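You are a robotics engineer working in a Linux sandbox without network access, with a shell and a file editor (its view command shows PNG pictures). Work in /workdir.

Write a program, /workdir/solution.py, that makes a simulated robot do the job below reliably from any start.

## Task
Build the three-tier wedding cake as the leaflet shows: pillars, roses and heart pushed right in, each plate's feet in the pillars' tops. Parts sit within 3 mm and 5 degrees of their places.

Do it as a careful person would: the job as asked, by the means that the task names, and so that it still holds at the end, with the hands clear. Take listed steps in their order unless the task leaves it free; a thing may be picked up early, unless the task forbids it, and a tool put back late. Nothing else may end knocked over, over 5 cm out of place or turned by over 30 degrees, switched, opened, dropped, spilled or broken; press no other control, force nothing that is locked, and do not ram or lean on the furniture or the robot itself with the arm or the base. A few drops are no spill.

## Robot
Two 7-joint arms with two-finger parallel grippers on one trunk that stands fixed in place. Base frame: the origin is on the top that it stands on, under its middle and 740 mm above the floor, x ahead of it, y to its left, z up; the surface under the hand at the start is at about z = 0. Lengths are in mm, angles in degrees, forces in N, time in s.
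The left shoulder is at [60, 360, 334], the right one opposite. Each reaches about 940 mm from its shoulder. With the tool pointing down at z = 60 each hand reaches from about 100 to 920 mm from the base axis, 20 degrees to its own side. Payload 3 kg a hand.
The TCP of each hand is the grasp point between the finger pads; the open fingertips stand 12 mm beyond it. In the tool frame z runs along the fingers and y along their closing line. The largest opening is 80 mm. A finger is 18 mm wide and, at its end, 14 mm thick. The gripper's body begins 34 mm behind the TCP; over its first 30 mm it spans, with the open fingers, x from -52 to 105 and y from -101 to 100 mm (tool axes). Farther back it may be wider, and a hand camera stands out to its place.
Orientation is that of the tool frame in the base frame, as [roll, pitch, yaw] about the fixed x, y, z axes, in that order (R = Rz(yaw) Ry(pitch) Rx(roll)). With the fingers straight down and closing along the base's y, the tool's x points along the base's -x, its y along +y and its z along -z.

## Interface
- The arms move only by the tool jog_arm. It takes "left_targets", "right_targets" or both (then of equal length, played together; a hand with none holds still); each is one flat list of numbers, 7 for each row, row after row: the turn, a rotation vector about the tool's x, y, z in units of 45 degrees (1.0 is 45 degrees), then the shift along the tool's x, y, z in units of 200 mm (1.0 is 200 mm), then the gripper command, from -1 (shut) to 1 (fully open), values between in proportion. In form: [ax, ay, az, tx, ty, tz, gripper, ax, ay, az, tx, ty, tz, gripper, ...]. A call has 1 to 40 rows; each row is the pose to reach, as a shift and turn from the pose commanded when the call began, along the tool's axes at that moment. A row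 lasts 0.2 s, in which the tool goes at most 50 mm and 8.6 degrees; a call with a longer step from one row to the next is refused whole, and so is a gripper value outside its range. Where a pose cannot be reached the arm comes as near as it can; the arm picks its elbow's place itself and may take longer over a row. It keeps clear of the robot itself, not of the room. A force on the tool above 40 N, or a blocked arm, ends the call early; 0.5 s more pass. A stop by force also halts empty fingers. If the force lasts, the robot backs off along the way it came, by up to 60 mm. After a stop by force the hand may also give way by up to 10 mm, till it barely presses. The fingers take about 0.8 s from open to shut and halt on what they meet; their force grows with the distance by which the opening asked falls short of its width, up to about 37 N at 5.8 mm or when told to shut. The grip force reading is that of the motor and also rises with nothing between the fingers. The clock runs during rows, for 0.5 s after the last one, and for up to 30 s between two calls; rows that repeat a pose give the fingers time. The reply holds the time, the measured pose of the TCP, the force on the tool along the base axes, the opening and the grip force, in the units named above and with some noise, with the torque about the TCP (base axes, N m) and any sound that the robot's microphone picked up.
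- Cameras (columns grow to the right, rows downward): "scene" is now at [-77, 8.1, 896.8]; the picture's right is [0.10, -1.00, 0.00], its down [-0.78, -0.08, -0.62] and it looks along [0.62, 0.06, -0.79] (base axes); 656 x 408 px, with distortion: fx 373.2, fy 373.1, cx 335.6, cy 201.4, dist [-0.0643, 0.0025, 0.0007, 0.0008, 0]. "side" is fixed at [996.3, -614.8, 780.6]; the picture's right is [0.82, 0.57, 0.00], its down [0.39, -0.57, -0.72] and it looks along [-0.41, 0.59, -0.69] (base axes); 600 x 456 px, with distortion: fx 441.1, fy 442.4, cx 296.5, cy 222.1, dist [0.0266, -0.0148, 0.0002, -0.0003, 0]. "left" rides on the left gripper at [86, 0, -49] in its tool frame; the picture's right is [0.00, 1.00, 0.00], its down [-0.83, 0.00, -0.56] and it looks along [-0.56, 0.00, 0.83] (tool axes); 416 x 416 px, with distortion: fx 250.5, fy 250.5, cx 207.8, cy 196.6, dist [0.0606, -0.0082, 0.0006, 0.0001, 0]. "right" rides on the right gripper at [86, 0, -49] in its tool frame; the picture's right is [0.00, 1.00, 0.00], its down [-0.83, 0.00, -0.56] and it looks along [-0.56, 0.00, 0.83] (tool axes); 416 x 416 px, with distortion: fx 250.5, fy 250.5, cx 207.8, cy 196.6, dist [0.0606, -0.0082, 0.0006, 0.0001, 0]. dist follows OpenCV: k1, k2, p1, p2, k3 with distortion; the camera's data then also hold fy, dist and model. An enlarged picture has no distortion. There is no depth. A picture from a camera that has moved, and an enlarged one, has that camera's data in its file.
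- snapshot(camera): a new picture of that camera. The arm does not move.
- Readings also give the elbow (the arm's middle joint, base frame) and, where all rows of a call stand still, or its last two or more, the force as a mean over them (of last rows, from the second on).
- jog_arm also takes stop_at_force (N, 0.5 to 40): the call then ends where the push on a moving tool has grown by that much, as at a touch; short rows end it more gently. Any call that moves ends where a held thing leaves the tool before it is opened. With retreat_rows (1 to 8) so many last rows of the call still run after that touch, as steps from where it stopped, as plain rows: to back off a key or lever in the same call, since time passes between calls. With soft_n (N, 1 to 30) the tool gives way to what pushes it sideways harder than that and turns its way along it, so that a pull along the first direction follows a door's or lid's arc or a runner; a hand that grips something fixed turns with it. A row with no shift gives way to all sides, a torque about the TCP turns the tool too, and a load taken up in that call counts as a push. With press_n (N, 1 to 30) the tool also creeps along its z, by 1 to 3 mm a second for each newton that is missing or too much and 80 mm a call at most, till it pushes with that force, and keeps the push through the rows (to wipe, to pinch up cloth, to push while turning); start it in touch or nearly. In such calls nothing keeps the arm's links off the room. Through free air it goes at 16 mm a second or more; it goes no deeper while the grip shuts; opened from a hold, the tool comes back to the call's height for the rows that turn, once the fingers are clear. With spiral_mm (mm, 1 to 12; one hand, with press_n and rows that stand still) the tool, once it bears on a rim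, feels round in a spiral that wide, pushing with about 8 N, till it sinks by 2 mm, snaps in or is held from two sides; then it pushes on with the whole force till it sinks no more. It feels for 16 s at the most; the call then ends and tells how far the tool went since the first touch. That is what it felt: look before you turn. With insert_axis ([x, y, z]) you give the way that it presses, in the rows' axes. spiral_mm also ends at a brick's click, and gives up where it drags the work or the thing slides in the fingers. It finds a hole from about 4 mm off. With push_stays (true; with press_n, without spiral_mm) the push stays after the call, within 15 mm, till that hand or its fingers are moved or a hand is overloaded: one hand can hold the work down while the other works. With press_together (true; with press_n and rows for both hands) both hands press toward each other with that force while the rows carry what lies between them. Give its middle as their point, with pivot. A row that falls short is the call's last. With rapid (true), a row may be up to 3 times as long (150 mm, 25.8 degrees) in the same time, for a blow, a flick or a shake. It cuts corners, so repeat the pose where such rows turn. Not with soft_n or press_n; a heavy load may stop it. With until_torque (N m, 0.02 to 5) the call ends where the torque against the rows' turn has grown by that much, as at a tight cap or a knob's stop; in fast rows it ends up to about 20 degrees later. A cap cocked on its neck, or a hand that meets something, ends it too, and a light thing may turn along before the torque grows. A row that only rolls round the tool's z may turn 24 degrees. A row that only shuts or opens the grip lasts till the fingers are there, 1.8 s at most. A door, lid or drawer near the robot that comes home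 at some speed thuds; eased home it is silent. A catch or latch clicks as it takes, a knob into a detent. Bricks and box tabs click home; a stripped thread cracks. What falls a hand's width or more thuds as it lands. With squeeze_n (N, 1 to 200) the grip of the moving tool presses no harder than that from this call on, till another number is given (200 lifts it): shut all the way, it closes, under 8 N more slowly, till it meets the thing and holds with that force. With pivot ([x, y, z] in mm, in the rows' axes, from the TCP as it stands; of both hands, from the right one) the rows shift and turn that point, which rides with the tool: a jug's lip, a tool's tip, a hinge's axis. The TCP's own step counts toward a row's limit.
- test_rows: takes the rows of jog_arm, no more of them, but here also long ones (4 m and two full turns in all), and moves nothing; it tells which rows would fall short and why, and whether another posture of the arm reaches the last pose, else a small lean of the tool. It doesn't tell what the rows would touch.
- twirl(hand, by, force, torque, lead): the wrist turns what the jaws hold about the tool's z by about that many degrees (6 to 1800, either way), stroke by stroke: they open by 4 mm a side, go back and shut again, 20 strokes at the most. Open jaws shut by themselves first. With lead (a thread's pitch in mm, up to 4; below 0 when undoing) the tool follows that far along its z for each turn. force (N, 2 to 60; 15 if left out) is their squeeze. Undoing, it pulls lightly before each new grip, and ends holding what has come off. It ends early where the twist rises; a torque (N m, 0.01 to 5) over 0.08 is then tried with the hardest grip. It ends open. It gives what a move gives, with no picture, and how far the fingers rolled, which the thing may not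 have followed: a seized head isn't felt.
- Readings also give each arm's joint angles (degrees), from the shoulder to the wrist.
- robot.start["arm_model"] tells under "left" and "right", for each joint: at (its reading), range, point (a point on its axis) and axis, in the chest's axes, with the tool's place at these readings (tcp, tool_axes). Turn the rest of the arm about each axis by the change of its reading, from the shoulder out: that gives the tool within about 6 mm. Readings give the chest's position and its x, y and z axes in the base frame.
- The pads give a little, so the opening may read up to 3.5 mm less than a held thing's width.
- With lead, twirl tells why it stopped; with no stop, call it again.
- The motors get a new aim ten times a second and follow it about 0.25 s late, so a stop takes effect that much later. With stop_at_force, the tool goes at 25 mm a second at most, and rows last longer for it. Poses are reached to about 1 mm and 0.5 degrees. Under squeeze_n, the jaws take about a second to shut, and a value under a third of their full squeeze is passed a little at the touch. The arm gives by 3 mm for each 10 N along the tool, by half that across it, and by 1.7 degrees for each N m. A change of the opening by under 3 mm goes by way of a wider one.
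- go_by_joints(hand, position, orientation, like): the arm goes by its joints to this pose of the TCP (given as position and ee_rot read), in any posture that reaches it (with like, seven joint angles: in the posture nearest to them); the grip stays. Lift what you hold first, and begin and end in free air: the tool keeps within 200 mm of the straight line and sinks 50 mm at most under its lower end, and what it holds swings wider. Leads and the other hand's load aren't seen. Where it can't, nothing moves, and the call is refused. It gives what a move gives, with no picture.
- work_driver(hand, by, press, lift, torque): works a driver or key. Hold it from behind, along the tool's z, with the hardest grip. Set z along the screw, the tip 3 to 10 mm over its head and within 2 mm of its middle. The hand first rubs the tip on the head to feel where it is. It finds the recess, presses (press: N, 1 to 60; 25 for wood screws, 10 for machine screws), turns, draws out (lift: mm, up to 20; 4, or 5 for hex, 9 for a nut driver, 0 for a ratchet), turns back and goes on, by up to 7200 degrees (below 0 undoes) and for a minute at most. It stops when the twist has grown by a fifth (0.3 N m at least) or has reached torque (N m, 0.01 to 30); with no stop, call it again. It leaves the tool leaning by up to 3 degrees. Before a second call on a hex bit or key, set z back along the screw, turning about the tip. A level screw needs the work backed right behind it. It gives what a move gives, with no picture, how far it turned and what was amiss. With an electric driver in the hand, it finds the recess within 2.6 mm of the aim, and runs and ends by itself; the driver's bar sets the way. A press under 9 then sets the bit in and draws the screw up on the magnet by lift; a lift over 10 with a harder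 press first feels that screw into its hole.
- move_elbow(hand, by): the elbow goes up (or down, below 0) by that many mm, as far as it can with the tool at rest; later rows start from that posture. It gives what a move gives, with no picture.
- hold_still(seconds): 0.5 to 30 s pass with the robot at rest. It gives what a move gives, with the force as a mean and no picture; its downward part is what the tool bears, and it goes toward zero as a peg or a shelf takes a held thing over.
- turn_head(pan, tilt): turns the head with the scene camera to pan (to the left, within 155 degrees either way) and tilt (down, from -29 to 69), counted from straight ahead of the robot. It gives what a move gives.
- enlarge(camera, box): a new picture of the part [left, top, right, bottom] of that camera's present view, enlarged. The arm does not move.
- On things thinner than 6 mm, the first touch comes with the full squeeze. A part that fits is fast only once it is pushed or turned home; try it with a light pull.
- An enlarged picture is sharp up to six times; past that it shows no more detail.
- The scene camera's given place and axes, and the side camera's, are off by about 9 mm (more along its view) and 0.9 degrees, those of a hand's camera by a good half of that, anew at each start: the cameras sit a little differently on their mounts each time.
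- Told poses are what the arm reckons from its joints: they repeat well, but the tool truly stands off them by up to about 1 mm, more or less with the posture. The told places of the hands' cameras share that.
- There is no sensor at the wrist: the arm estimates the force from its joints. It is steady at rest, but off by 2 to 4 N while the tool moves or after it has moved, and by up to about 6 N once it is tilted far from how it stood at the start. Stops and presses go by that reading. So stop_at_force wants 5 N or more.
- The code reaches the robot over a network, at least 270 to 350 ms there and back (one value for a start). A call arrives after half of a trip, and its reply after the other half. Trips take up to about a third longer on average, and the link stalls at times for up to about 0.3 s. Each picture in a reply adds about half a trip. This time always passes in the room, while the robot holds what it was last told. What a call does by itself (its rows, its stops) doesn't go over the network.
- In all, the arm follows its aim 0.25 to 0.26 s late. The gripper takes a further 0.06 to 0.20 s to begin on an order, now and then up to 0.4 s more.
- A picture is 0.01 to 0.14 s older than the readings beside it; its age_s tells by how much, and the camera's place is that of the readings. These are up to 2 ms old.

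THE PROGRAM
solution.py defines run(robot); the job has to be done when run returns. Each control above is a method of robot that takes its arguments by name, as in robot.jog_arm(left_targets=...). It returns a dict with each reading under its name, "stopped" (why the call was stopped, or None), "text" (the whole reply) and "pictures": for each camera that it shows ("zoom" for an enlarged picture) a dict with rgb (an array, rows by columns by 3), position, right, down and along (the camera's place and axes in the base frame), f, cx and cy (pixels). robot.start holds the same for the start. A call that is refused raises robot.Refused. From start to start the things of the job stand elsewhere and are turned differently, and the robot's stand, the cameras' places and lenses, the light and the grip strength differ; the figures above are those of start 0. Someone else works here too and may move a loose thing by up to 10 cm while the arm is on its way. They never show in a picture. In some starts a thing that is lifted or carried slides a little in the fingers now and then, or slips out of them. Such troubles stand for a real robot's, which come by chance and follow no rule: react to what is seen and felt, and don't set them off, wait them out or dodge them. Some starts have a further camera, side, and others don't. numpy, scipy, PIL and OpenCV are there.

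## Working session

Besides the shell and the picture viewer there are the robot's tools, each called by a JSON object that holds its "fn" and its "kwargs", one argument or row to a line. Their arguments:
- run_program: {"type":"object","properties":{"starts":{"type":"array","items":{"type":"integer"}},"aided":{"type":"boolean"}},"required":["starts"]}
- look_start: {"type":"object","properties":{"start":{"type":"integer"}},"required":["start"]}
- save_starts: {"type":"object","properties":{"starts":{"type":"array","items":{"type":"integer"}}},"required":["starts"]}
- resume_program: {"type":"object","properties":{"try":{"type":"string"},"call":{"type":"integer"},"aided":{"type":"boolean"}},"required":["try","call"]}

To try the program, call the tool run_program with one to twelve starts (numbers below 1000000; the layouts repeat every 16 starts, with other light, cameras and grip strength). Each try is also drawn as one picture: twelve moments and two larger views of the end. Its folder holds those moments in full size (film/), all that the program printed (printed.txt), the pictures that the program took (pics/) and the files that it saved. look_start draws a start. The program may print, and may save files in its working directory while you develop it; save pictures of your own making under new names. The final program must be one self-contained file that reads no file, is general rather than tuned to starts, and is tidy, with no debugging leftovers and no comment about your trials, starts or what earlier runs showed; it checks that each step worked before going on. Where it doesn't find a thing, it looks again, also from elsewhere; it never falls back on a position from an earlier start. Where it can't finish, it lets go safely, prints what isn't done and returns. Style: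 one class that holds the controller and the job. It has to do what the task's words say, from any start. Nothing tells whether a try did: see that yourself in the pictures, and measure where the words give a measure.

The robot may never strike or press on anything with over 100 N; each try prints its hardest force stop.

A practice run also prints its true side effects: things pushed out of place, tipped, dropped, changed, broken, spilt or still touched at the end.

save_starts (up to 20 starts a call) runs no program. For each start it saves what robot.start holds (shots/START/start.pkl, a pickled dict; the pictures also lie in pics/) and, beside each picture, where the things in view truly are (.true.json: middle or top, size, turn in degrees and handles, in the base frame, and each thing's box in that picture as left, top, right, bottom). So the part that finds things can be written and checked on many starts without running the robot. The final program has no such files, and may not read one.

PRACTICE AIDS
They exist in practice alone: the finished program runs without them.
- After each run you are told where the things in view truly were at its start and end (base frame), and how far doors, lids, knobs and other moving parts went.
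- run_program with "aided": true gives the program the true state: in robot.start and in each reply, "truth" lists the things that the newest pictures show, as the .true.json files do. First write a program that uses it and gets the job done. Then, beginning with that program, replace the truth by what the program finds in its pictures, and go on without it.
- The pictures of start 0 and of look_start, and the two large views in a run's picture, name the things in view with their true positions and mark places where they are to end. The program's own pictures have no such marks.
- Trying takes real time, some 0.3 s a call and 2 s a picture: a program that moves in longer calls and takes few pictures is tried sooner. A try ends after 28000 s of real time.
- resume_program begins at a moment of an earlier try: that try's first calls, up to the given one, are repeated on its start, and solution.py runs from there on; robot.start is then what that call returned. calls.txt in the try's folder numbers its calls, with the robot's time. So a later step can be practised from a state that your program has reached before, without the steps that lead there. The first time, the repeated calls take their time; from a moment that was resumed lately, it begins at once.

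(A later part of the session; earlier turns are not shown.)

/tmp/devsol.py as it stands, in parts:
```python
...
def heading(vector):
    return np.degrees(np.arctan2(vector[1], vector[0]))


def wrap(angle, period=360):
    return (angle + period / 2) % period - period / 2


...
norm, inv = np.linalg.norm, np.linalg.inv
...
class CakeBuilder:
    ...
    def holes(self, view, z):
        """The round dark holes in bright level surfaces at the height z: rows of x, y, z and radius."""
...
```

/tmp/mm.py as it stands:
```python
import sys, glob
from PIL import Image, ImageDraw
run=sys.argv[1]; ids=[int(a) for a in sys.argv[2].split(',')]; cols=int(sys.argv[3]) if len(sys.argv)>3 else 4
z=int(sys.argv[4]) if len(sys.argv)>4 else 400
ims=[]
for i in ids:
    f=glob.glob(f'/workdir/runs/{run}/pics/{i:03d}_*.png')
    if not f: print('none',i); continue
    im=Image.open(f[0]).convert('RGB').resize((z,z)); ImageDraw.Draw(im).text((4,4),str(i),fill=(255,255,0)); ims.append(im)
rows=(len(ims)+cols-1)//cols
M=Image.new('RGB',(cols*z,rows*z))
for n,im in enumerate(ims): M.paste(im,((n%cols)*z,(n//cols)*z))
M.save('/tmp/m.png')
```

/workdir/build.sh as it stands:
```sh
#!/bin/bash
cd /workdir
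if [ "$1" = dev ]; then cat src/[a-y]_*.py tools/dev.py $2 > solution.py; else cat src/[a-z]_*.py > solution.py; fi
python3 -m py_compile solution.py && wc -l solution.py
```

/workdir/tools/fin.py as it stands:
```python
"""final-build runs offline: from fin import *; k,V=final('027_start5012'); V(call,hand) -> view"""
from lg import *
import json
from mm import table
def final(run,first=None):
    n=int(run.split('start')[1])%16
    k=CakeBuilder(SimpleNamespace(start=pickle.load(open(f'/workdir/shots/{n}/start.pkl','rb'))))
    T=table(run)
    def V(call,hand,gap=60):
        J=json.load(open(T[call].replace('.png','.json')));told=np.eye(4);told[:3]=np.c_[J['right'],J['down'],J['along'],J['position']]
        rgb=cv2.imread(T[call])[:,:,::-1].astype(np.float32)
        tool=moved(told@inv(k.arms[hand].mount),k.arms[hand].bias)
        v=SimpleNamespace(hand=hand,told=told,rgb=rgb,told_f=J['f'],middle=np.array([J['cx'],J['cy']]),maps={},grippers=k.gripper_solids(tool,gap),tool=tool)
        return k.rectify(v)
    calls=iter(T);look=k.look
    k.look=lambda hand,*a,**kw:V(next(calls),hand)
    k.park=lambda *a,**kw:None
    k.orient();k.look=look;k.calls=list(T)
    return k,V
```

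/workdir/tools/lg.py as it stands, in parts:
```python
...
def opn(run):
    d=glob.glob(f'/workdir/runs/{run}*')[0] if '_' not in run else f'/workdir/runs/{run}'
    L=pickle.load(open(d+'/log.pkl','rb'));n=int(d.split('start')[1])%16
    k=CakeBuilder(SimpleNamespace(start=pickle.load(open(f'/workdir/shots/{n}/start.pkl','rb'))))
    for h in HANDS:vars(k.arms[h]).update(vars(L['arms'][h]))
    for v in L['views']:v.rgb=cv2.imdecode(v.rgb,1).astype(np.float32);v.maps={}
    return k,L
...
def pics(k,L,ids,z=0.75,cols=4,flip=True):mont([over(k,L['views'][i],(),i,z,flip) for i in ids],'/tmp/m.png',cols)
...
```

```bash
cd /workdir && sed -n 328,408p runs/039_start9065/trace.txt | cut -c1-250; for f in runs/0[2-9]*/trace.txt; do echo "$f: $(grep -h -m3 -E 'CRADLE|did not come up between' $f | cut -d' ' -f3- | tr '\n' ' ')  $(grep -h -m2 ' sag ' $f | awk '{print $5}' | tr '\n' ' ') $(grep -h -m1 'locate middle' $f | grep -o 'y[-0-9.]* ')"; done | grep CRADLE
```

```text
347/468 #191  measure right [456.5 401.8  95. ] t0.0 y53.0
347/468 #191  measure left [456.9 401.8  95. ] t0.0 y52.7
347/468 #191  fit 60 locate middle tier [80, 81] q 0.76 [456.8 401.7  94.6] t0.1 y172.8 d [ 0.  -0.1 -0.4] a0.1
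347/468 #191  located [456.7 401.8  95. ] t0.0 y172.8
347/475 #191 CRADLE [(27, 0, 46, 12), (27, 0, -133, 12)]
347/475 #191  park right
355/482 #192   . jog l 5 [519.1 468.9 189.5] t152.9 y46.6 lag [0.63 0.31] F [-1.2  0.7  2.5] gap 59.80 0.00 
356/484 #193   . jog l 3 [519.3 468.8 124.7] t153.0 y46.7 lag [0.25 0.27] F [-1.7  1.1  0.5] gap 59.80 0.00 
364/493 #194   . jog r 34 [393.2 335.1 190. ] t153.0 y-133.2 lag [0.89 0.23] F [-0.2  1.5 -1.1] gap 59.60 0.20 
366/495 #195   . go_ r 0 [394.4 335.  190.2] t153.0 y-133.5 lag [0.39 0.31] F [ 0.4  2.1 -0.3] gap 59.60 0.00 
368/496 #196   . jog r 3 [394.4 335.6 125. ] t153.0 y-133.5 lag [0.72 0.32] F [0.6 2.5 0. ] gap 59.60 0.20 
368/497 #197   photo 82 left ['build', 'persist', 'mount_middle']
368/498 #198   photo 83 right ['build', 'persist', 'mount_middle']
368/498 #198  fit 61 refit middle tier [82, 83] q 0.51 [456.9 401.9  95. ] t0.0 y172.8 d [0.2 0.1 0. ] a0.0
370/500 #199   . jog l 3 [519.5 468.5  64.1] t153.0 y46.6 lag [0.71 0.29] F [-1.8  0.8  1.9] gap 59.80 0.10 
370/500 #199   . jog r 3 [394.  335.1  64.5] t153.0 y-133.5 lag [0.32 0.32] F [ 0.7  2.3 -0.1] gap 59.60 0.10 
373/502 #200   . jog l 8 [518.9 468.7  34.5] t153.0 y46.7 lag [0.53 0.27] F [-1.6  1.8  1.3] gap 59.80 0.20 
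373/502 #200   . jog r 8 [394.2 334.9  35. ] t153.0 y-133.4 lag [0.26 0.22] F [ 0.6  1.3 -0.5] gap 59.60 0.00 
375/504 #201   . jog l 5 [512.9 462.3  34.7] t153.0 y46.7 lag [0.41 0.27] F [0.2 3.1 1.1] gap 59.80 0.20 
375/504 #201   . jog r 5 [400.1 341.5  35. ] t152.8 y-133.4 lag [0.26 0.3 ] F [0.1 1.6 0.9] gap 59.60 0.10 
378/510 #202   . jog l 14 [511.3 460.8  35.3] t153.2 y46.9 lag [2.93 0.38] F [4.1 7.6 1.1] gap 60.10 0.50 
378/510 #202   . jog r 14 [402.1 344.3  34.6] t152.8 y-133.4 lag [1.81 0.3 ] F [-4.4 -3.4  0.8] gap 59.80 0.70 
384/519 #203   . jog l 22 [509.7 458.9  36. ] t153.2 y47.1 lag [4.54 0.43] F [ 6.   9.  -0.1] gap 60.30 0.50 
384/519 #203   . jog r 22 [404.7 346.   34.2] t152.8 y-133.8 lag [2.78 0.64] F [-5.6 -5.7 -0.4] gap 59.80 0.70 
388/526 #204   . jog l 18 [507.4 456.2  43.4] t153.2 y46.8 lag [0.93 0.35] F [ 0.8  4.  -0.8] gap 60.10 0.70 
388/526 #204   . jog r 18 [405.5 347.4  42.5] t153.1 y-133.4 lag [1.73 0.24] F [-2.  -0.3 -1.8] gap 59.80 0.40 
388/527 #205   photo 84 left ['mount_middle', 'sags', 'sag']
388/527 #205  sag left 7.0/7.5/7.2 [([459.0, 405.0, 66.0], 2)]
388/528 #206   photo 85 right ['mount_middle', 'sags', 'sag']
388/528 #206  sag right 3.0/2.8/2.5 [([459.0, 405.0, 66.0], 2)]
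397/540 #207   . jog l 38 [512.4 461.6  44.1] t153.0 y46.7 lag [0.93 0.27] F [-1.8  1.9  2.6] gap 59.80 0.40 
397/540 #207   . jog r 38 [400.5 342.1  44.1] t153.0 y-133.4 lag [0.68 0.22] F [-0.2  2.4 -1.5] gap 59.60 0.10 
399/544 #208   . jog l 6 [518.7 469.1  43.5] t153.0 y46.7 lag [0.87 0.27] F [-1.2  0.4  1.6] gap 59.80 0.00 
399/544 #208   . jog r 6 [394.4 335.3  43.6] t153.0 y-133.4 lag [0.48 0.22] F [-0.2  1.8 -1.2] gap 59.60 0.10 
401/546 #209   . jog l 6 [518.6 468.8 133.7] t153.0 y46.7 lag [0.77 0.27] F [-1.1  1.   1.4] gap 59.80 0.00 
401/546 #209   . jog r 6 [394.6 335.1 134.2] t153.0 y-133.5 lag [0.67 0.32] F [0.8 3.  0.3] gap 59.60 0.00 
401/546 #209 SETBACK the middle tier did not come up between the hands
401/546 #209 RECOVER
411/556 #210   . jog r 40 [ 514.2 -418.2  441.2] t177.9 y-153.7 lag [0.48 0.22] F [-0.1 -0.5  0.6] gap 59.60 0.00 
418/562 #211   . jog r 30 [471.4 307.1 245. ] t169.3 y-79.9 lag [0.8  0.08] F [ 0.1  1.4 -0.7] gap 59.60 0.10 
420/563 #212   . go_ r 0 [470.9 307.1 244.4] t169.6 y-79.9 lag [0.49 0.37] F [-1.   1.1 -1.8] gap 59.60 0.10 
420/565 #213   photo 86 right ['locate', 'look_twice', 'look']
420/565 #213  park right
429/572 #214   . jog r 36 [ 339.3 -529.9  419.7] t180.0 y-179.9 lag [0.75 0.1 ] F [-0.3  1.5 -0.6] gap 59.60 0.00 
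430/573 #215   . go_ r 0 [ 339.8 -530.1  420. ] t180.0 y-179.8 lag [0.22 0.2 ] F [-0.4  1.  -0.6] gap 59.60 0.00 
433/575 #216   . jog l 9 [476.  455.1 257.8] t179.6 y70.0 lag [1.18 0.19] F [-0.1 -1.  -0.5] gap 59.80 0.00 
433/576 #217   photo 87 left ['locate', 'look_twice', 'look']
433/576 #217  measure right [453.5 405.1  95. ] t0.0 y46.3
433/576 #217  measure left [453.5 405.3  95. ] t0.0 y46.0
433/577 #217  measure right [453.5 405.1  95. ] t0.0 y46.3
433/577 #217  measure left [453.5 405.3  95. ] t0.0 y46.0
433/577 #217  fit 62 locate middle tier [86, 87] q 0.76 [453.4 405.5  94.7] t0.4 y166.2 d [-0.1  0.3 -0.3] a0.4
433/577 #217  located [453.5 405.2  95. ] t0.0 y166.2
433/579 #217 CRADLE [(30, 0, 52, 12), (30, 0, -127, 12)]
433/579 #217  park right
438/582 #218   . jog l 6 [508.6 477.1 190. ] t149.9 y52.2 lag [0.98 0.1 ] F [-1.2  1.4  1.4] gap 59.80 0.10 
439/583 #219   . jog l 3 [509.3 477.7 124.3] t149.9 y52.3 lag [0.39 0.16] F [-0.9  0.7  0.5] gap 59.80 0.20 
447/589 #220   . jog r 35 [397.1 333.2 189.4] t150.0 y-128.0 lag [0.69 0.15] F [ 0.   1.9 -0.1] gap 59.60 0.00 
449/592 #221   . go_ r 0 [397.2 333.  189.8] t150.0 y-128.0 lag [0.31 0.15] F [ 1.1  2.4 -1.6] gap 59.60 0.00 
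451/593 #222   . jog r 3 [397.9 333.1 124.1] t150.0 y-128.0 lag [0.52 0.17] F [ 1.3  2.  -0.4] gap 59.60 0.00 
451/594 #223   photo 88 left ['build', 'persist', 'mount_middle']
451/595 #224   photo 89 right ['build', 'persist', 'mount_middle']
451/595 #224  fit 63 refit middle tier [88, 89] q 0.54 [453.9 405.4  95. ] t0.0 y166.2 d [0.4 0.2 0. ] a0.0
453/597 #225   . jog l 3 [509.2 477.5  63.6] t149.9 y52.3 lag [0.83 0.16] F [-1.   1.2  0.4] gap 59.80 0.00 
453/597 #225   . jog r 3 [397.7 333.4  64.9] t150.0 y-127.9 lag [0.7  0.07] F [ 0.3  2.2 -2.2] gap 59.60 0.10 
456/598 #226   . jog l 8 [509.2 477.2  34.8] t150.0 y52.3 lag [0.6  0.13] F [-1.3  1.4  1.3] gap 59.80 0.10 
456/598 #226   . jog r 8 [397.6 332.8  34. ] t150.0 y-127.9 lag [0.46 0.07] F [ 0.7  2.8 -1. ] gap 59.60 0.00 
457/600 #227   . jog l 4 [503.4 470.2  33.8] t150.0 y52.3 lag [0.83 0.13] F [-0.9  2.4  1.3] gap 59.80 0.40 
457/600 #227   . jog r 4 [403.  340.   34.4] t150.0 y-127.9 lag [0.17 0.07] F [ 1.   3.1 -1.1] gap 59.60 0.00 
461/606 #228   . jog l 15 [500.9 467.9  33.9] t150.1 y52.3 lag [2.02 0.16] F [1.5 4.8 1.2] gap 60.10 0.50 
461/606 #228   . jog r 15 [405.3 343.3  33.6] t150.1 y-128.0 lag [1.76 0.2 ] F [-1.3 -0.2 -0.7] gap 59.80 0.10 
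467/614 #229   . jog l 24 [498.7 465.   34.4] t150.2 y52.4 lag [2.73 0.3 ] F [ 1.4  6.1 -0.3] gap 60.10 0.60 
467/614 #229   . jog r 24 [408.3 346.5  33.8] t150.1 y-128.0 lag [1.84 0.2 ] F [-3.2 -2.5 -1.1] gap 59.80 0.30 
471/620 #230   . jog l 18 [498.1 463.3  42.7] t150.0 y52.3 lag [1.14 0.12] F [ 1.1  4.5 -1.6] gap 60.10 0.10 
471/620 #230   . jog r 18 [408.9 347.2  42. ] t150.2 y-128.0 lag [1.61 0.31] F [-1.3 -0.9 -1.9] gap 59.60 0.10 
471/622 #231   photo 90 left ['mount_middle', 'sags', 'sag']
471/622 #231  sag left 2.0/2.2/2.2 [([453.0, 405.0, 69.0], 0)]
471/624 #232   photo 91 right ['mount_middle', 'sags', 'sag']
471/624 #232  sag right 1.8/1.5/1.2 [([453.0, 405.0, 69.0], 0)]
481/637 #233   . jog l 40 [642.2 222.4 170.8] t150.0 y65.6 lag [2.23 0.25] F [-0.9  7.1  0. ] gap 60.10 0.30 
481/637 #233   . jog r 40 [583.   86.5 171.4] t150.2 y-114.6 lag [1.76 0.4 ] F [-1.8 -2.2 -1.3] gap 59.60 0.20 
runs/021_start104/trace.txt: CRADLE [(24, np.float64(39.0), 15, array([ -10.,   22.,    1.,  119.,   13.,   61., -159.])), (24, np.float64(-141.0), 13, array([ 82.,  43., -22.,  98.,  11.,  20.,  20.]))]   1.75 1.00  y-153.5 
runs/021_start110/trace.txt: CRADLE [(19, np.float64(24.0), 2, array([ -32.,   35.,   37.,  106.,  -14.,   63., -145.])), (19, np.float64(-156.0), 15, array([ 58.,  40.,  -2.,  96., -19.,  30.,  48.]))] CRADLE [(19, np.float64(28.0), 2, array([ -34.,   35.,   37.,  108.,  -12.,   61., -143.])), (19, np.float64(-152.0), 13, array([ 58.,  39.,  -1.,  97., -18.,  28.,  43.]))] SETBACK the middle tier did not come up between the hands   2.50 0.50  y-161.7 
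runs/021_start114/trace.txt: CRADLE [(21.5, np.float64(65.0), 15, array([ -11.,   14.,    2.,  133.,   24.,   48., -142.])), (21.5, np.float64(-115.0), 15, array([ 71.,  37., -15., 105.,  33.,  20., -34.]))]   2.50 0.50  y-174.5 
runs/021_start122/trace.txt: CRADLE [(24, np.float64(45.0), 10, array([  -5.,   25.,    3.,  114.,   18.,   60., -149.])), (24, np.float64(-135.0), 4, array([ 56.,  34.,  -2., 110., -11.,  12.,  20.]))]   0.75 1.50  y-177.1 
runs/022_start110/trace.txt: CRADLE [(27, 180, 42, 5), (27, 0, -137, 6)]   1.8/2.0/1.8 1.8/2.0/1.8  y-161.6 
runs/023_start212/trace.txt: CRADLE [(30, 180, 45, 12), (30, 0, -134, 11)]   0.8/1.0/0.8 2.2/2.8/3.0  y-146.4 
runs/023_start215/trace.txt: CRADLE [(30, 0, 92, 12), (30, 0, -87, 10)]   1.5/1.5/1.5 1.0/1.0/1.0  y-153.3 
runs/023_start217/trace.txt: CRADLE [(27, 0, 46, 12), (27, 0, -133, 12)]   1.5/1.8/1.5 2.0/2.2/2.0  y172.7 
runs/023_start219/trace.txt: CRADLE [(30, 0, 43, 12), (30, 0, -136, 12)]   1.2/1.5/1.2 0.5/0.5/0.5  y157.6 
runs/023_start221/trace.txt: CRADLE [(30, 0, 23, 12), (30, 0, -156, 11)]   1.2/1.5/1.2 1.2/1.5/1.5  y149.7 
runs/025_start219/trace.txt: CRADLE [(30, 0, 43, 12), (30, 0, -136, 12)]   1.0/1.2/1.2 0.8/1.0/0.8  y-180.0 
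runs/026_start304/trace.txt: CRADLE [(30, 0, 80, 12), (30, 0, -99, 12)]   0.8/0.8/0.8 1.8/2.0/2.0  y-159.9 
runs/026_start309/trace.txt: CRADLE [(27, 180, 28, 3), (27, 0, -151, 8)]   2.5/2.8/2.5 2.2/2.5/2.5  y172.7 
runs/026_start314/trace.txt: CRADLE [(30, 0, 44, 7), (30, 0, -135, 4)]   2.0/2.0/1.8 1.5/1.5/1.5  y-177.2 
runs/026_start316/trace.txt: CRADLE [(30, 0, 47, 11), (30, 0, -132, 12)]   3.2/3.2/3.2 1.0/0.8/0.8  y179.4 
runs/026_start318/trace.txt: CRADLE [(27, 180, 30, 3), (27, 0, -149, 11)]   2.2/2.2/2.2 0.5/0.5/0.5  y-161.8 
runs/026_start319/trace.txt: CRADLE [(30, 180, 21, 11), (30, 0, -158, 7)]   -0.2/0.0/-0.2 0.2/0.2/0.0  y-176.4 
runs/028_start1008/trace.txt: CRADLE [(30, 0, 80, 12), (30, 0, -99, 12)]   1.2/2.0/1.2 1.0/1.2/1.2  y-159.8 
runs/028_start409/trace.txt: CRADLE [(27, 0, 46, 12), (27, 0, -133, 12)]   2.8/2.8/2.8 3.8/3.8/3.8  y172.6 
runs/028_start5012/trace.txt: CRADLE [(30, 180, 45, 12), (30, 0, -134, 11)]   1.0/1.0/1.0 0.0/0.2/0.0  y-146.3 
runs/030_start513/trace.txt: CRADLE [(30, 0, 46, 10), (30, 0, -133, 12)]   1.5/1.8/1.8 0.5/0.8/0.8  y178.5 
runs/030_start518/trace.txt: CRADLE [(30, 0, 52, 5), (30, 0, -127, 7)]   1.0/1.2/1.5 1.0/1.2/1.2  y-163.8 
runs/030_start521/trace.txt: CRADLE [(27, 0, 46, 12), (27, 0, -133, 12)]   2.0/2.0/2.0 2.5/2.5/2.5  y172.8 
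runs/030_start525/trace.txt: CRADLE [(30, 0, 23, 12), (30, 0, -156, 11)]   1.0/1.2/1.2 1.2/1.2/1.0  y149.8 
runs/039_start9009/trace.txt: CRADLE [(30, 0, 46, 11), (30, 0, -133, 12)]   1.0/1.0/0.8 -0.2/0.0/0.0  y178.4 
runs/039_start9031/trace.txt: CRADLE [(30, 0, 92, 12), (30, 0, -87, 10)]   0.5/0.8/0.5 0.2/0.5/0.2  y-153.1 
runs/039_start9038/trace.txt: CRADLE [(27, 180, 30, 3), (27, 0, -149, 11)]   0.5/0.8/0.5 1.8/1.8/1.8  y-161.7 
runs/039_start9057/trace.txt: CRADLE [(30, 0, 46, 11), (30, 0, -133, 12)]   0.2/0.5/0.5 0.2/0.2/0.0  y178.7 
runs/039_start9060/trace.txt: CRADLE [(30, 180, 45, 12), (30, 0, -134, 11)]   0.5/0.8/0.8 -0.2/0.0/0.2  y-146.3 
runs/039_start9065/trace.txt: CRADLE [(27, 0, 46, 12), (27, 0, -133, 12)] SETBACK the middle tier did not come up between the hands CRADLE [(30, 0, 52, 12), (30, 0, -127, 12)]   7.0/7.5/7.2 3.0/2.8/2.5  y172.8 
runs/051_start300003/trace.txt: CRADLE [(30, 0, 25, 11), (30, 0, -154, 8)] CRADLE [(30, 0, 55, 7), (30, 0, -124, 11)]   0.8/1.0/1.0 0.5/0.8/0.5  y157.5 
```

```bash
cd /workdir && cat tools/dev.py; cat tools/mkfin.py; cat tools/mm.py
```

```text
# ---- development logging only
import pickle,time,traceback,sys,resource,base64,copy
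np.set_printoptions(suppress=True,linewidth=220,precision=2)
def run(robot):
    if 'RESUME' in globals():
        S=pickle.loads(base64.b64decode(RESUME));CakeBuilder.describe_arm=lambda s,h:S['arms'][h]
    k=CakeBuilder(robot)
    if 'RESUME' in globals():
        for nm,p,pl in S['things']:k.add([s for s in KINDS if s.name==nm][0],p,pl).studied=True
        for h,a in k.arms.items():a.aim=S['aims'][h] if S['aims'] else k.tool(h);a.gap=min(80,round(k.gap(h)));a.load=None
        for v in S['overviews']:v.rgb=cv2.imdecode(v.rgb,1).astype(np.float32);v.maps={}
        k.overviews=dict(enumerate(S['overviews']));k.fixtures=S['fixtures'];k.orient=lambda:None
    log=dict(views=[],fits=[],events=[]);t0=time.time();out=open('trace.txt','w')
    def say(*a):
        out.write('%.0f/%.0f #%d '%(k.reading['time_s'],time.time()-t0,n[0])+' '.join('%.2f'%x if isinstance(x,(float,np.floating)) else str(x) for x in a)+'\n');out.flush()
    n=[0];last=[None];k.say=say
    def P(p):return '%s t%.1f y%.1f'%(p[:3,3].round(1),tilt(p),heading(p[:3,0]) if tilt(p)<45 or tilt(p)>135 else heading(p[:3,2]))
    def wrapm(name,after=None,before=None):
        f=getattr(k,name)
        def g(*a,**kw):
            if before:before(*a,**kw)
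            r=f(*a,**kw)
            if after:after(r,*a,**kw)
            return r
        setattr(k,name,g)
    def idx(v):return getattr(v,'n',-1)
    def dump():
        for v in log['views']:k.rectify(v)
        arms={h:SimpleNamespace(**{**vars(a),'load':None}) for h,a in k.arms.items()}
        pickle.dump(dict(log,arms=arms,things=[(t.kind.name,t.pose,t.placed) for t in k.things]),open('log.pkl','wb'))
    def a_call(r,c,**kw):
        n[0]+=1
        if c=='enlarge':
            last[0]=r.get('truth');return
        if c=='hold_still':return
        if c=='test_rows':say('  test_rows',{a:b for a,b in r.items() if a!='pictures'});return
        for h in HANDS:
            if h+'_targets' in kw or kw.get('hand')==h:
                say('  .',c[:3],h[0],len(kw.get(h+'_targets',[]))//7,P(k.tool(h)),'lag',np.array(apart(k.tool(h),k.arms[h].aim)),'F',np.array(r[h+'_wrist_force']).round(1),'gap',r[h+'_finger_gap'],r[h+'_finger_force'],('STOP '+r['stopped'][:200]) if r['stopped'] else '')
        if 'sound' in r['text'].lower():say('   SOUND',[l for l in r['text'].split('\n') if 'sound' in l.lower()])
    wrapm('call',a_call)
    def a_photo(v,*a,**kw):
        v.stack=[f.name for f in traceback.extract_stack() if f.name not in('g','a_photo','run','<listcomp>')][-4:];v.tools={h:k.tool(h) for h in HANDS};v.things=[(t.kind.name,t.pose.copy(),t.placed) for t in k.things];v.call=n[0];v.truth=k.truth=last[0];v.n=len(log['views']);v.aims={h:a.aim for h,a in k.arms.items()};v.fixtures=list(k.fixtures);v.over=[idx(w) for w in k.overviews.values()];w=copy.copy(v);w.maps={};w.rgb=cv2.imencode('.png',v.rgb.astype(np.uint8))[1];log['views'].append(w);v.n%25==0 and dump();say('  photo',len(log['views'])-1,v.hand,v.stack[-3:])
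    wrapm('photo',a_photo)
    def a_fit(r,sort,pose,views,spread,*a,**kw):
        who=[f.name for f in traceback.extract_stack() if f.name not in('g','a_fit','<listcomp>')][-1]
        if who=='search':return
        log['fits'].append(dict(who=who,sort=sort.name,start=pose,pose=r[0],q=r[1],views=[idx(v) for v in views],spread=spread,vp=[v.pose.copy() for v in views]))
        if who!='take_stock' or len(log['views'])-1==idx(views[0]) and views[0].f>260:say(' fit',len(log['fits'])-1,who,sort.name,log['fits'][-1]['views'],'q',r[1],P(r[0]),'d',(r[0]-pose)[:3,3].round(1),'a%.1f'%apart(r[0],pose)[1])
    wrapm('fit',a_fit)
    wrapm('add',lambda r,*a,**kw:say('ADD',r.kind.name,P(r.pose),'placed' if r.placed else ''))
    wrapm('hole_offset',lambda r,v,*a:say(' offset',v.hand,r))
    wrapm('measure',lambda r,t,v:say(' measure',v.hand,None if r is None else P(t.pose@r[0])))
    wrapm('find_cake',lambda r:say('CAKE',P(k.having(BOTTOM)[0].pose)))
    wrapm('drag',before=lambda p,w:say('DRAG',P(p.pose),w))
    wrapm('stroke',lambda r,*a:say(' stroke',r and (r[0],P(r[1].path[2]),round(r[1].room))))
    wrapm('best_cradle',lambda r,t,*a:say('CRADLE',r and [(o.lean,o.spin,int(wrap(o.side+heading(t.pose[:3,0]))),round(o.room)) for o in r.values()]))
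    wrapm('sag',lambda r,h,p:say(' sag',h,'/'.join('%.1f'%x for x in r),[(t['centre'],t['tilt']) for t in k.truth or [] if 'middle' in t['name']]))
    wrapm('feet_show',lambda r,*a:say(' feet',float(r)))
    wrapm('locate',lambda r,t,*a:say(' located',P(t.pose)))
    wrapm('calibrate',lambda r,h,t:say('CAL',h,P(r),k.arms[h].skew[:3,3],k.arms[h].focus))
    wrapm('take',before=lambda h,t,o:say('TAKE',h,t.kind.name,P(t.pose),getattr(o.grip,'family',''),'slope',o.slope,'room',o.room))
    wrapm('post_lookout',lambda r,*a:say(' eyes',r),lambda h,w,*a:say('WORK',h,P(w.path[1]),'room',w.room))
    wrapm('set_down',before=lambda h:say('SET DOWN',h))
    wrapm('park',before=lambda h,**kw:say(' park',h))
    wrapm('recover',before=lambda:say('RECOVER'))
    init=Setback.__init__
    Setback.__init__=lambda s,*a:(init(s,*a),say('SETBACK',*a))[0]
    try:
        DEV(k) if 'DEV' in globals() else k.build()
    except Exception:
        traceback.print_exc(file=sys.stdout)
    finally:
        dump();say('END','MB',resource.getrusage(resource.RUSAGE_SELF).ru_maxrss//1024,'cpu',time.process_time())
"""mkfin.py RUN CALL -> /tmp/resume.py for a final-build run whose roses and tall pillars are placed (things from that layout's saved truth)"""
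from fin import *
import base64,sys
run=sys.argv[1];k,V=final(run);cake=k.having(BOTTOM)[0];n=int(run.split('start')[1])%16
T={}
for f in glob.glob(f'/workdir/shots/{n}/pics/*.true.json'):
    d=json.load(open(f))
    for t in d if isinstance(d,list) else d.get('things',d.get('truth')):T[t['name'],tuple(t['centre'])]=t
for (nm,c),t in T.items():
    yaw=t['yaw']
    if 'middle' in nm:k.add(MIDDLE,frame((*c[:2],95),yaw+90))
    if 'top cake' in nm:k.add(TOP,frame((*c[:2],85),yaw+90))
    if 'pillar block' in nm:k.add(PILLAR_BLOCK,frame(c,yaw))
    if 'flower block' in nm:k.add(FLOWER_BLOCK,frame(c,yaw))
    if 'leaflet' in nm:k.add(LEAFLET,frame((*c[:2],0),yaw-90))
    if 'gold' in nm and c[2]>30:k.add(SHORT,frame((*c[:2],16 if c[2]>45 else 0)))
    if 'heart' in nm:k.add(HEART,frame((*c[:2],22),yaw))
for s in ROSE_SEATS:k.add(ROSE,cake.pose@frame(s-22*UP),True)
for s in TALL_SEATS:k.add(TALL,cake.pose@frame(s-36*UP),True)
for a in k.arms.values():a.camera=dict(a.camera,rgb=np.zeros((416,1),np.uint8))
S=dict(arms=k.arms,things=[(t.kind.name,t.pose,t.placed) for t in k.things],aims=None,overviews=[],fixtures=k.fixtures)
print([(t.kind.name,t.pose[:3,3].round().tolist()) for t in k.things if not t.placed])
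open('/tmp/resume.py','w').write('RESUME=%r\n'%base64.b64encode(pickle.dumps(S)).decode())
"""mm.py RUN CALLS [cols] [size]: montage of the enlarged pictures taken at these call numbers (a-b ranges allowed)"""
import sys, glob
from PIL import Image, ImageDraw
def table(run):
    calls=[int(l.split()[0]) for l in open(f'/workdir/runs/{run}/calls.txt') if l.strip().endswith('enlarge')]
    files=sorted(glob.glob(f'/workdir/runs/{run}/pics/*_zoom.png'),key=lambda f:int(f.split('/')[-1].split('_')[0]))
    return dict(zip(calls,files))
if __name__=='__main__':
    run=sys.argv[1]; T=table(run); ids=[]
    for a in sys.argv[2].split(','):
        lo,hi=(map(int,a.split('-')) if '-' in a else (int(a),int(a)))
        ids+=[i for i in range(lo,hi+1) if i in T]
    cols=int(sys.argv[3]) if len(sys.argv)>3 else 4
    z=int(sys.argv[4]) if len(sys.argv)>4 else 380
    ims=[]
    for i in ids:
        im=Image.open(T[i]).convert('RGB').resize((z,z)); ImageDraw.Draw(im).text((4,4),str(i),fill=(255,255,0)); ims.append(im)
    rows=(len(ims)+cols-1)//cols
    M=Image.new('RGB',(cols*z,rows*z))
    for n,im in enumerate(ims): M.paste(im,((n%cols)*z,(n//cols)*z))
    M.save('/tmp/m.png')
```

```bash
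cd /workdir && cat > /tmp/sq.py <<'E'
import glob,re,numpy as np
for f in sorted(glob.glob('runs/0[2-9]*/trace.txt')):
    L=open(f).read().split('\n')
    for i,l in enumerate(L):
        if 'CRADLE [(' in l and 'float' not in l:
            j=next((j for j in range(i,len(L)) if ' sag ' in L[j]),None)
            if j is None:continue
            rows=[x for x in L[i:j] if '. jog' in x][-10:]
            def g(x):
                a=[np.array(s.split(),float) for s in re.findall(r'\[([^\]]*)\]',x)[:3]];return a
            R=[g(x) for x in rows]
            u=(R[0][0]-R[1][0])[:2];u/=np.linalg.norm(u)
            out=[]
            for s in (1,2,3,4):
                l_,r_=R[2*s],R[2*s+1]
                out.append('d%.1f F%.1f/%.1f z%.1f/%.1f'%(np.linalg.norm((l_[0]-r_[0])[:2]),(l_[2]-R[0][2])[:2]@u,-(r_[2]-R[1][2])[:2]@u,l_[2][2]-R[0][2][2],r_[2][2]-R[1][2][2]))
            n=int(f.split('start')[1].split('/')[0])
            print(f[5:-10].ljust(16),'L%2d'%(n%16),l.split('CRADLE')[1][:16],' | '.join(out[1:]),L[j].split()[4])
E
python3 /tmp/sq.py; PYTHONPATH=$PYTHONPATH:tools python3 - <<'E'
from lg import *
k,L=opn('039_start9065');pics(k,L,[82,83,84,85,90,91],z=1.5,cols=3)
E
```

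```text
022_start110     L14  [(27, 180, 42,  d158.8 F2.5/3.3 z-5.4/0.4 | d151.6 F5.3/5.9 z-2.7/1.3 | d149.2 F2.8/3.6 z-3.6/-0.6 1.8/2.0/1.8
023_start212     L 4  [(30, 180, 45,  d157.9 F2.8/4.7 z-0.5/-1.0 | d150.2 F5.0/5.6 z0.0/-1.3 | d148.8 F4.1/2.7 z0.3/-1.8 0.8/1.0/0.8
023_start215     L 7  [(30, 0, 92, 12 d157.3 F5.3/6.8 z0.2/0.9 | d150.1 F5.2/5.2 z0.6/-0.9 | d147.9 F3.2/3.6 z-1.3/-2.4 1.5/1.5/1.5
023_start217     L 9  [(27, 0, 46, 12 d157.8 F2.7/4.8 z-1.4/0.5 | d151.7 F5.2/7.3 z-3.3/-1.1 | d149.0 F2.3/4.3 z-0.5/-2.9 1.5/1.8/1.5
023_start219     L11  [(30, 0, 43, 12 d156.7 F5.7/5.7 z0.1/-1.8 | d149.8 F4.8/4.6 z0.8/-1.5 | d148.5 F7.1/3.5 z-0.4/-3.1 1.2/1.5/1.2
023_start221     L13  [(30, 0, 23, 12 d157.5 F7.4/8.3 z-1.0/0.4 | d150.2 F5.1/6.7 z-1.8/-1.1 | d148.1 F4.8/5.0 z-3.8/-2.2 1.2/1.5/1.2
025_start219     L11  [(30, 0, 43, 12 d157.1 F4.5/6.1 z-1.7/0.5 | d149.6 F4.1/2.9 z-1.6/-1.0 | d148.4 F2.0/1.7 z-2.8/-2.2 1.0/1.2/1.2
026_start304     L 0  [(30, 0, 80, 12 d157.3 F4.0/3.4 z-0.8/-1.8 | d149.7 F3.9/3.5 z-0.7/-2.0 | d148.2 F3.5/2.1 z-3.4/-3.6 0.8/0.8/0.8
026_start309     L 5  [(27, 180, 28,  d158.4 F7.4/7.7 z-1.6/0.0 | d151.0 F5.5/4.0 z-3.1/-1.5 | d148.8 F2.6/1.0 z-3.7/-3.2 2.5/2.8/2.5
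026_start314     L10  [(30, 0, 44, 7) d156.3 F5.9/4.6 z0.2/-0.7 | d149.6 F3.3/3.2 z-0.5/-1.2 | d147.8 F4.6/2.5 z-0.9/-1.6 2.0/2.0/1.8
026_start316     L12  [(30, 0, 47, 11 d156.8 F2.5/4.7 z-3.8/0.1 | d150.3 F4.8/5.9 z-2.4/1.2 | d147.8 F2.9/2.9 z-2.3/-1.2 3.2/3.2/3.2
026_start318     L14  [(27, 180, 30,  d158.1 F3.0/2.4 z-1.7/0.5 | d150.7 F3.7/5.1 z-1.9/-1.7 | d148.3 F3.4/3.1 z-1.4/-1.9 2.2/2.2/2.2
026_start319     L15  [(30, 180, 21,  d156.7 F4.4/4.0 z-3.0/0.0 | d149.3 F4.9/4.5 z-0.9/-0.9 | d148.4 F2.6/4.2 z-3.4/-1.6 -0.2/0.0/-0.2
028_start1008    L 0  [(30, 0, 80, 12 d156.8 F5.0/6.0 z0.2/0.5 | d150.5 F5.4/5.9 z-0.9/0.1 | d147.8 F2.1/0.9 z-2.2/-0.4 1.2/2.0/1.2
028_start409     L 9  [(27, 0, 46, 12 d158.7 F8.5/10.6 z-1.1/-2.0 | d152.6 F9.0/9.1 z0.1/0.4 | d148.5 F4.4/5.3 z-1.9/-4.0 2.8/2.8/2.8
028_start5012    L 4  [(30, 180, 45,  d157.0 F5.1/3.1 z0.8/-0.4 | d149.1 F6.6/4.5 z-2.0/-1.8 | d148.0 F3.2/3.6 z-1.8/-2.1 1.0/1.0/1.0
030_start513     L 1  [(30, 0, 46, 10 d157.3 F5.2/5.4 z-0.9/-0.1 | d150.6 F6.4/6.2 z-0.4/1.3 | d148.1 F3.3/4.9 z-1.0/-1.0 1.5/1.8/1.8
030_start518     L 6  [(30, 0, 52, 5) d157.9 F2.7/3.1 z-0.6/-1.2 | d150.3 F4.3/4.1 z0.0/-1.9 | d148.5 F2.5/3.1 z-2.4/-3.0 1.0/1.2/1.5
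030_start521     L 9  [(27, 0, 46, 12 d158.0 F4.5/6.2 z-1.2/-1.1 | d152.1 F7.0/6.4 z0.8/-1.7 | d148.7 F2.3/1.8 z-1.0/-2.3 2.0/2.0/2.0
030_start525     L13  [(30, 0, 23, 12 d157.4 F4.7/3.9 z-2.5/-0.3 | d149.9 F6.1/4.1 z-3.2/-0.7 | d148.0 F3.9/3.5 z-6.6/-1.8 1.0/1.2/1.2
039_start9009    L 1  [(30, 0, 46, 11 d157.5 F4.9/2.9 z0.4/-0.7 | d149.7 F5.6/5.0 z-0.9/-2.1 | d148.3 F3.6/3.1 z-2.3/-2.6 1.0/1.0/0.8
039_start9031    L 7  [(30, 0, 92, 12 d156.6 F4.1/6.4 z-1.4/-2.4 | d149.1 F5.3/6.6 z-0.9/-2.5 | d147.6 F4.6/3.2 z-1.8/-5.0 0.5/0.8/0.5
039_start9038    L14  [(27, 180, 30,  d157.2 F3.1/7.6 z2.4/1.1 | d150.0 F2.6/8.2 z-0.9/-0.5 | d148.4 F1.3/5.5 z-0.5/-1.0 0.5/0.8/0.5
039_start9057    L 1  [(30, 0, 46, 11 d157.6 F4.0/2.7 z-1.3/0.4 | d149.3 F6.8/4.8 z-0.3/-1.7 | d147.9 F3.7/2.0 z-3.0/-2.7 0.2/0.5/0.5
039_start9060    L 4  [(30, 180, 45,  d156.6 F3.4/1.7 z-1.1/-1.8 | d148.9 F3.1/1.7 z-0.2/-3.1 | d146.8 F2.9/3.3 z-1.1/-1.4 0.5/0.8/0.8
039_start9065    L 9  [(27, 0, 46, 12 d159.7 F8.1/6.8 z-0.2/1.3 | d154.2 F10.4/9.3 z-1.4/0.1 | d149.1 F3.2/2.9 z-2.1/-1.3 7.0/7.5/7.2
039_start9065    L 9  [(30, 0, 52, 12 d157.0 F4.4/3.6 z-0.1/0.3 | d149.0 F5.4/6.6 z-1.6/-0.1 | d146.4 F3.9/4.2 z-2.9/-0.9 2.0/2.2/2.2
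051_start300003  L 3  [(30, 0, 25, 11 d158.5 F3.4/4.7 z-2.6/-0.8 | d151.0 F4.8/5.0 z-0.4/1.8 | d149.1 F1.6/4.7 z-3.2/-0.8 0.8/1.0/1.0
051_start300003  L 3  [(30, 0, 55, 7) d158.5 F3.4/4.7 z-2.6/-0.8 | d151.0 F4.8/5.0 z-0.4/1.8 | d149.1 F1.6/4.7 z-3.2/-0.8 0.8/1.0/1.0
```

View /tmp/m.png

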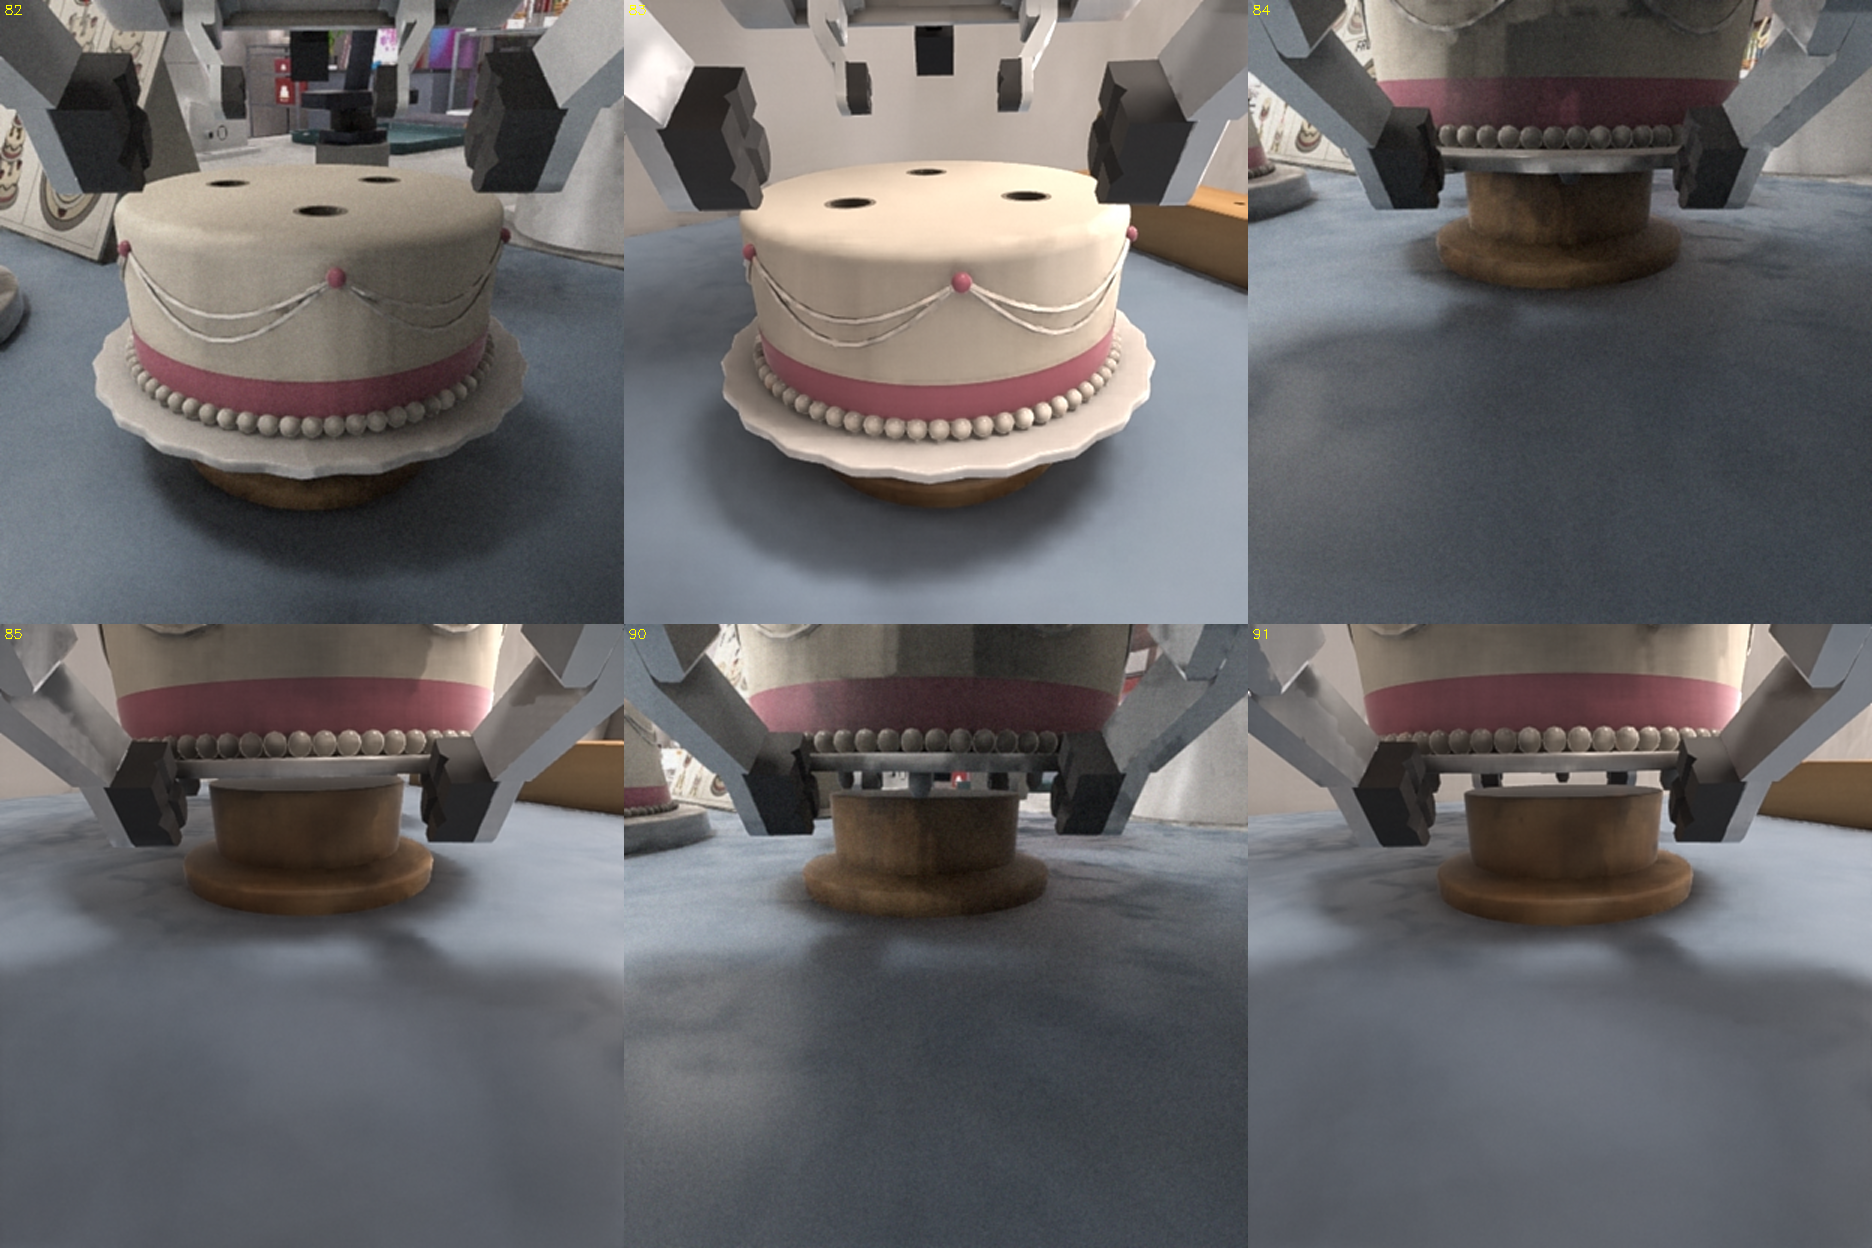

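```bash
cd /workdir && PYTHONPATH=$PYTHONPATH:tools python3 - <<'E'
from lg import *
import glob
for run in ['039_start9065','028_start409','023_start221','026_start309','039_start9031','026_start304']:
    k,L=opn(run)
    for f in L['fits']:
        if f['who']=='locate' and f['sort']=='middle tier':
            out=[]
            for j in f['views']:
                v=L['views'][j];h=k.holes(v,f['pose'][2,3]);h=h[(norm(h[:,:2]-f['pose'][:2,3],axis=1)<45)&(h[:,3]>6)]
                if len(h)==3:
                    a=(h[:,:2]-h[:,:2].mean(0));w,V=np.linalg.eigh(a.T@a*2/3);out.append('%.2f/%.2f @%.0f'%(*np.sqrt(w),wrap(heading(V[:,0]),180)))
            print(run,f['views'],f['pose'][:3,3].round(),out)
E
grep -h "middle" runs/039_start9065/printed.txt | head; cat tools/mkresume.py
```

```text
039_start9065 [80, 81] [457. 402.  95.] ['32.01/32.06 @-57', '32.00/32.04 @50']
039_start9065 [86, 87] [453. 405.  95.] ['31.98/32.05 @-54', '32.00/32.05 @67']
039_start9065 [96, 97] [616. 150. 206.] ['32.07/32.10 @-82', '32.08/32.12 @2']
028_start409 [83, 84] [457. 402.  94.] ['32.08/32.09 @56', '32.03/32.10 @-55']
028_start409 [120, 121] [616. 151. 207.] ['32.04/32.05 @55', '31.98/32.02 @-15']
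023_start221 [76, 77] [459. 264.  95.] ['32.03/32.06 @-18', '32.00/32.07 @69']
023_start221 [86, 87] [616.   0. 207.] ['32.06/32.13 @-36', '31.98/32.00 @14']
026_start309 [81, 82] [565. 319.  94.] ['32.06/32.12 @23', '31.99/32.03 @67']
026_start309 [88, 89] [614.  50. 206.] ['32.11/32.15 @34', '32.06/32.15 @36']
039_start9031 [84, 85] [485. 345.  95.] ['31.98/32.05 @-0', '31.99/32.00 @23']
039_start9031 [94, 95] [615.  50. 207.] ['32.00/32.04 @-11', '32.00/32.03 @69']
026_start304 [85, 86] [502. 389.  95.] ['31.92/31.96 @-28', '32.00/32.07 @36']
026_start304 [95, 96] [616. 100. 207.] ['31.99/32.03 @-42', '32.04/32.09 @-1']
Setback: the middle tier did not come up between the hands
"""mkresume.py RUN VIEW -> /tmp/resume.py (state at that picture, hands empty); then ./build.sh dev "/tmp/resume.py exp.py" and resume at the printed call"""
import sys,pickle,base64,numpy as np
L=pickle.load(open(f'/workdir/runs/{sys.argv[1]}/log.pkl','rb'));v=L['views'][int(sys.argv[2])]
for a in L['arms'].values():a.camera=dict(a.camera,rgb=np.zeros((416,1),np.uint8))
ov=[L['views'][i] for i in getattr(v,'over',[])[:3] if i>=0]
S=dict(arms=L['arms'],things=v.things,aims=getattr(v,'aims',None),overviews=ov,fixtures=getattr(v,'fixtures',[]))
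open('/tmp/resume.py','w').write('RESUME=%r\n'%base64.b64encode(pickle.dumps(S)).decode());print('call',v.call,v.stack,[(n,p) for n,_,p in v.things if p][-1:])
```

```bash
cd /workdir && ./build.sh dev && cp solution.py /tmp/devsol.py && ./build.sh && (SOL=/tmp/devsol.py OMP_NUM_THREADS=1 OPENBLAS_NUM_THREADS=1 python3 tools/fake2.py 0 1 2 3 4 5 6 7 > /tmp/fa.txt 2>&1 & SOL=/tmp/devsol.py OMP_NUM_THREADS=1 OPENBLAS_NUM_THREADS=1 python3 tools/fake2.py 8 9 10 11 12 13 14 15 > /tmp/fb.txt 2>&1; wait); cat /tmp/fa.txt /tmp/fb.txt; for n in $(seq 0 15); do echo $n $(grep -h CRADLE /tmp/f$n/trace.txt); done
```

```text
1895 solution.py
1823 solution.py
0 unknown ['flower block'] The cake is built.
  sim 528 s, real 48 s, calls 193
1 unknown ['pillar block'] The cake is built.
  sim 469 s, real 42 s, calls 177
2 unknown ['flower block'] The cake is built.
  sim 523 s, real 79 s, calls 194
3 unknown ['flower block'] The cake is built.
  sim 502 s, real 36 s, calls 178
4 unknown ['pillar block', 'flower block'] The cake is built.
  sim 535 s, real 32 s, calls 193
5 unknown ['pillar block'] The cake is built.
  sim 485 s, real 67 s, calls 179
6 unknown ['pillar block', 'flower block'] The cake is built.
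  sim 490 s, real 53 s, calls 178
7 unknown ['pillar block'] The cake is built.
  sim 471 s, real 71 s, calls 178
8 unknown ['flower block'] The cake is built.
  sim 619 s, real 75 s, calls 218
9 unknown ['flower block'] The cake is built.
  sim 484 s, real 53 s, calls 178
10 unknown ['flower block'] The cake is built.
  sim 584 s, real 57 s, calls 209
11 unknown ['flower block'] The cake is built.
  sim 481 s, real 32 s, calls 178
12 unknown ['pillar block'] The cake is built.
  sim 477 s, real 37 s, calls 179
13 unknown ['pillar block'] The cake is built.
  sim 489 s, real 45 s, calls 179
14 unknown ['flower block'] The cake is built.
  sim 581 s, real 95 s, calls 207
15 unknown ['pillar block'] The cake is built.
  sim 489 s, real 55 s, calls 179
0 246/27 #163 CRADLE [(30, 0, 80, 12), (30, 0, -100, 12)]
1 196/30 #143 CRADLE [(30, 0, 47, 11), (30, 0, -133, 12)]
2 248/67 #164 CRADLE [(27, 0, 90, 6), (27, 0, -90, 2)]
3 201/24 #143 CRADLE [(30, 0, 50, 9), (30, 0, -130, 12)]
4 238/21 #162 CRADLE [(30, 0, 45, 10), (30, 0, -134, 11)]
5 200/47 #144 CRADLE [(27, 180, 29, 3), (27, 0, -151, 8)]
6 199/31 #143 CRADLE [(30, 0, 33, 11), (30, 0, -146, 7)]
7 200/46 #145 CRADLE [(30, 0, 93, 12), (30, 0, -87, 10)]
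8 317/56 #189 CRADLE [(27, 0, 32, 12), (27, 0, -148, 12)]
9 205/40 #144 CRADLE [(24.5, 0, 47, 12), (24.5, 0, -133, 12)]
10 293/41 #182 CRADLE [(30, 0, 20, 11), (30, 0, -159, 7)]
11 198/20 #143 CRADLE [(30, 0, 44, 12), (30, 0, -136, 12)]
12 199/22 #143 CRADLE [(30, 0, 47, 11), (30, 0, -133, 12)]
13 200/23 #144 CRADLE [(30, 0, 24, 12), (30, 0, -156, 11)]
14 273/80 #179 CRADLE [(24.5, 0, 24, 12), (24.5, 0, -156, 12)]
15 197/41 #143 CRADLE [(30, 180, 20, 11), (30, 0, -159, 7)]
```

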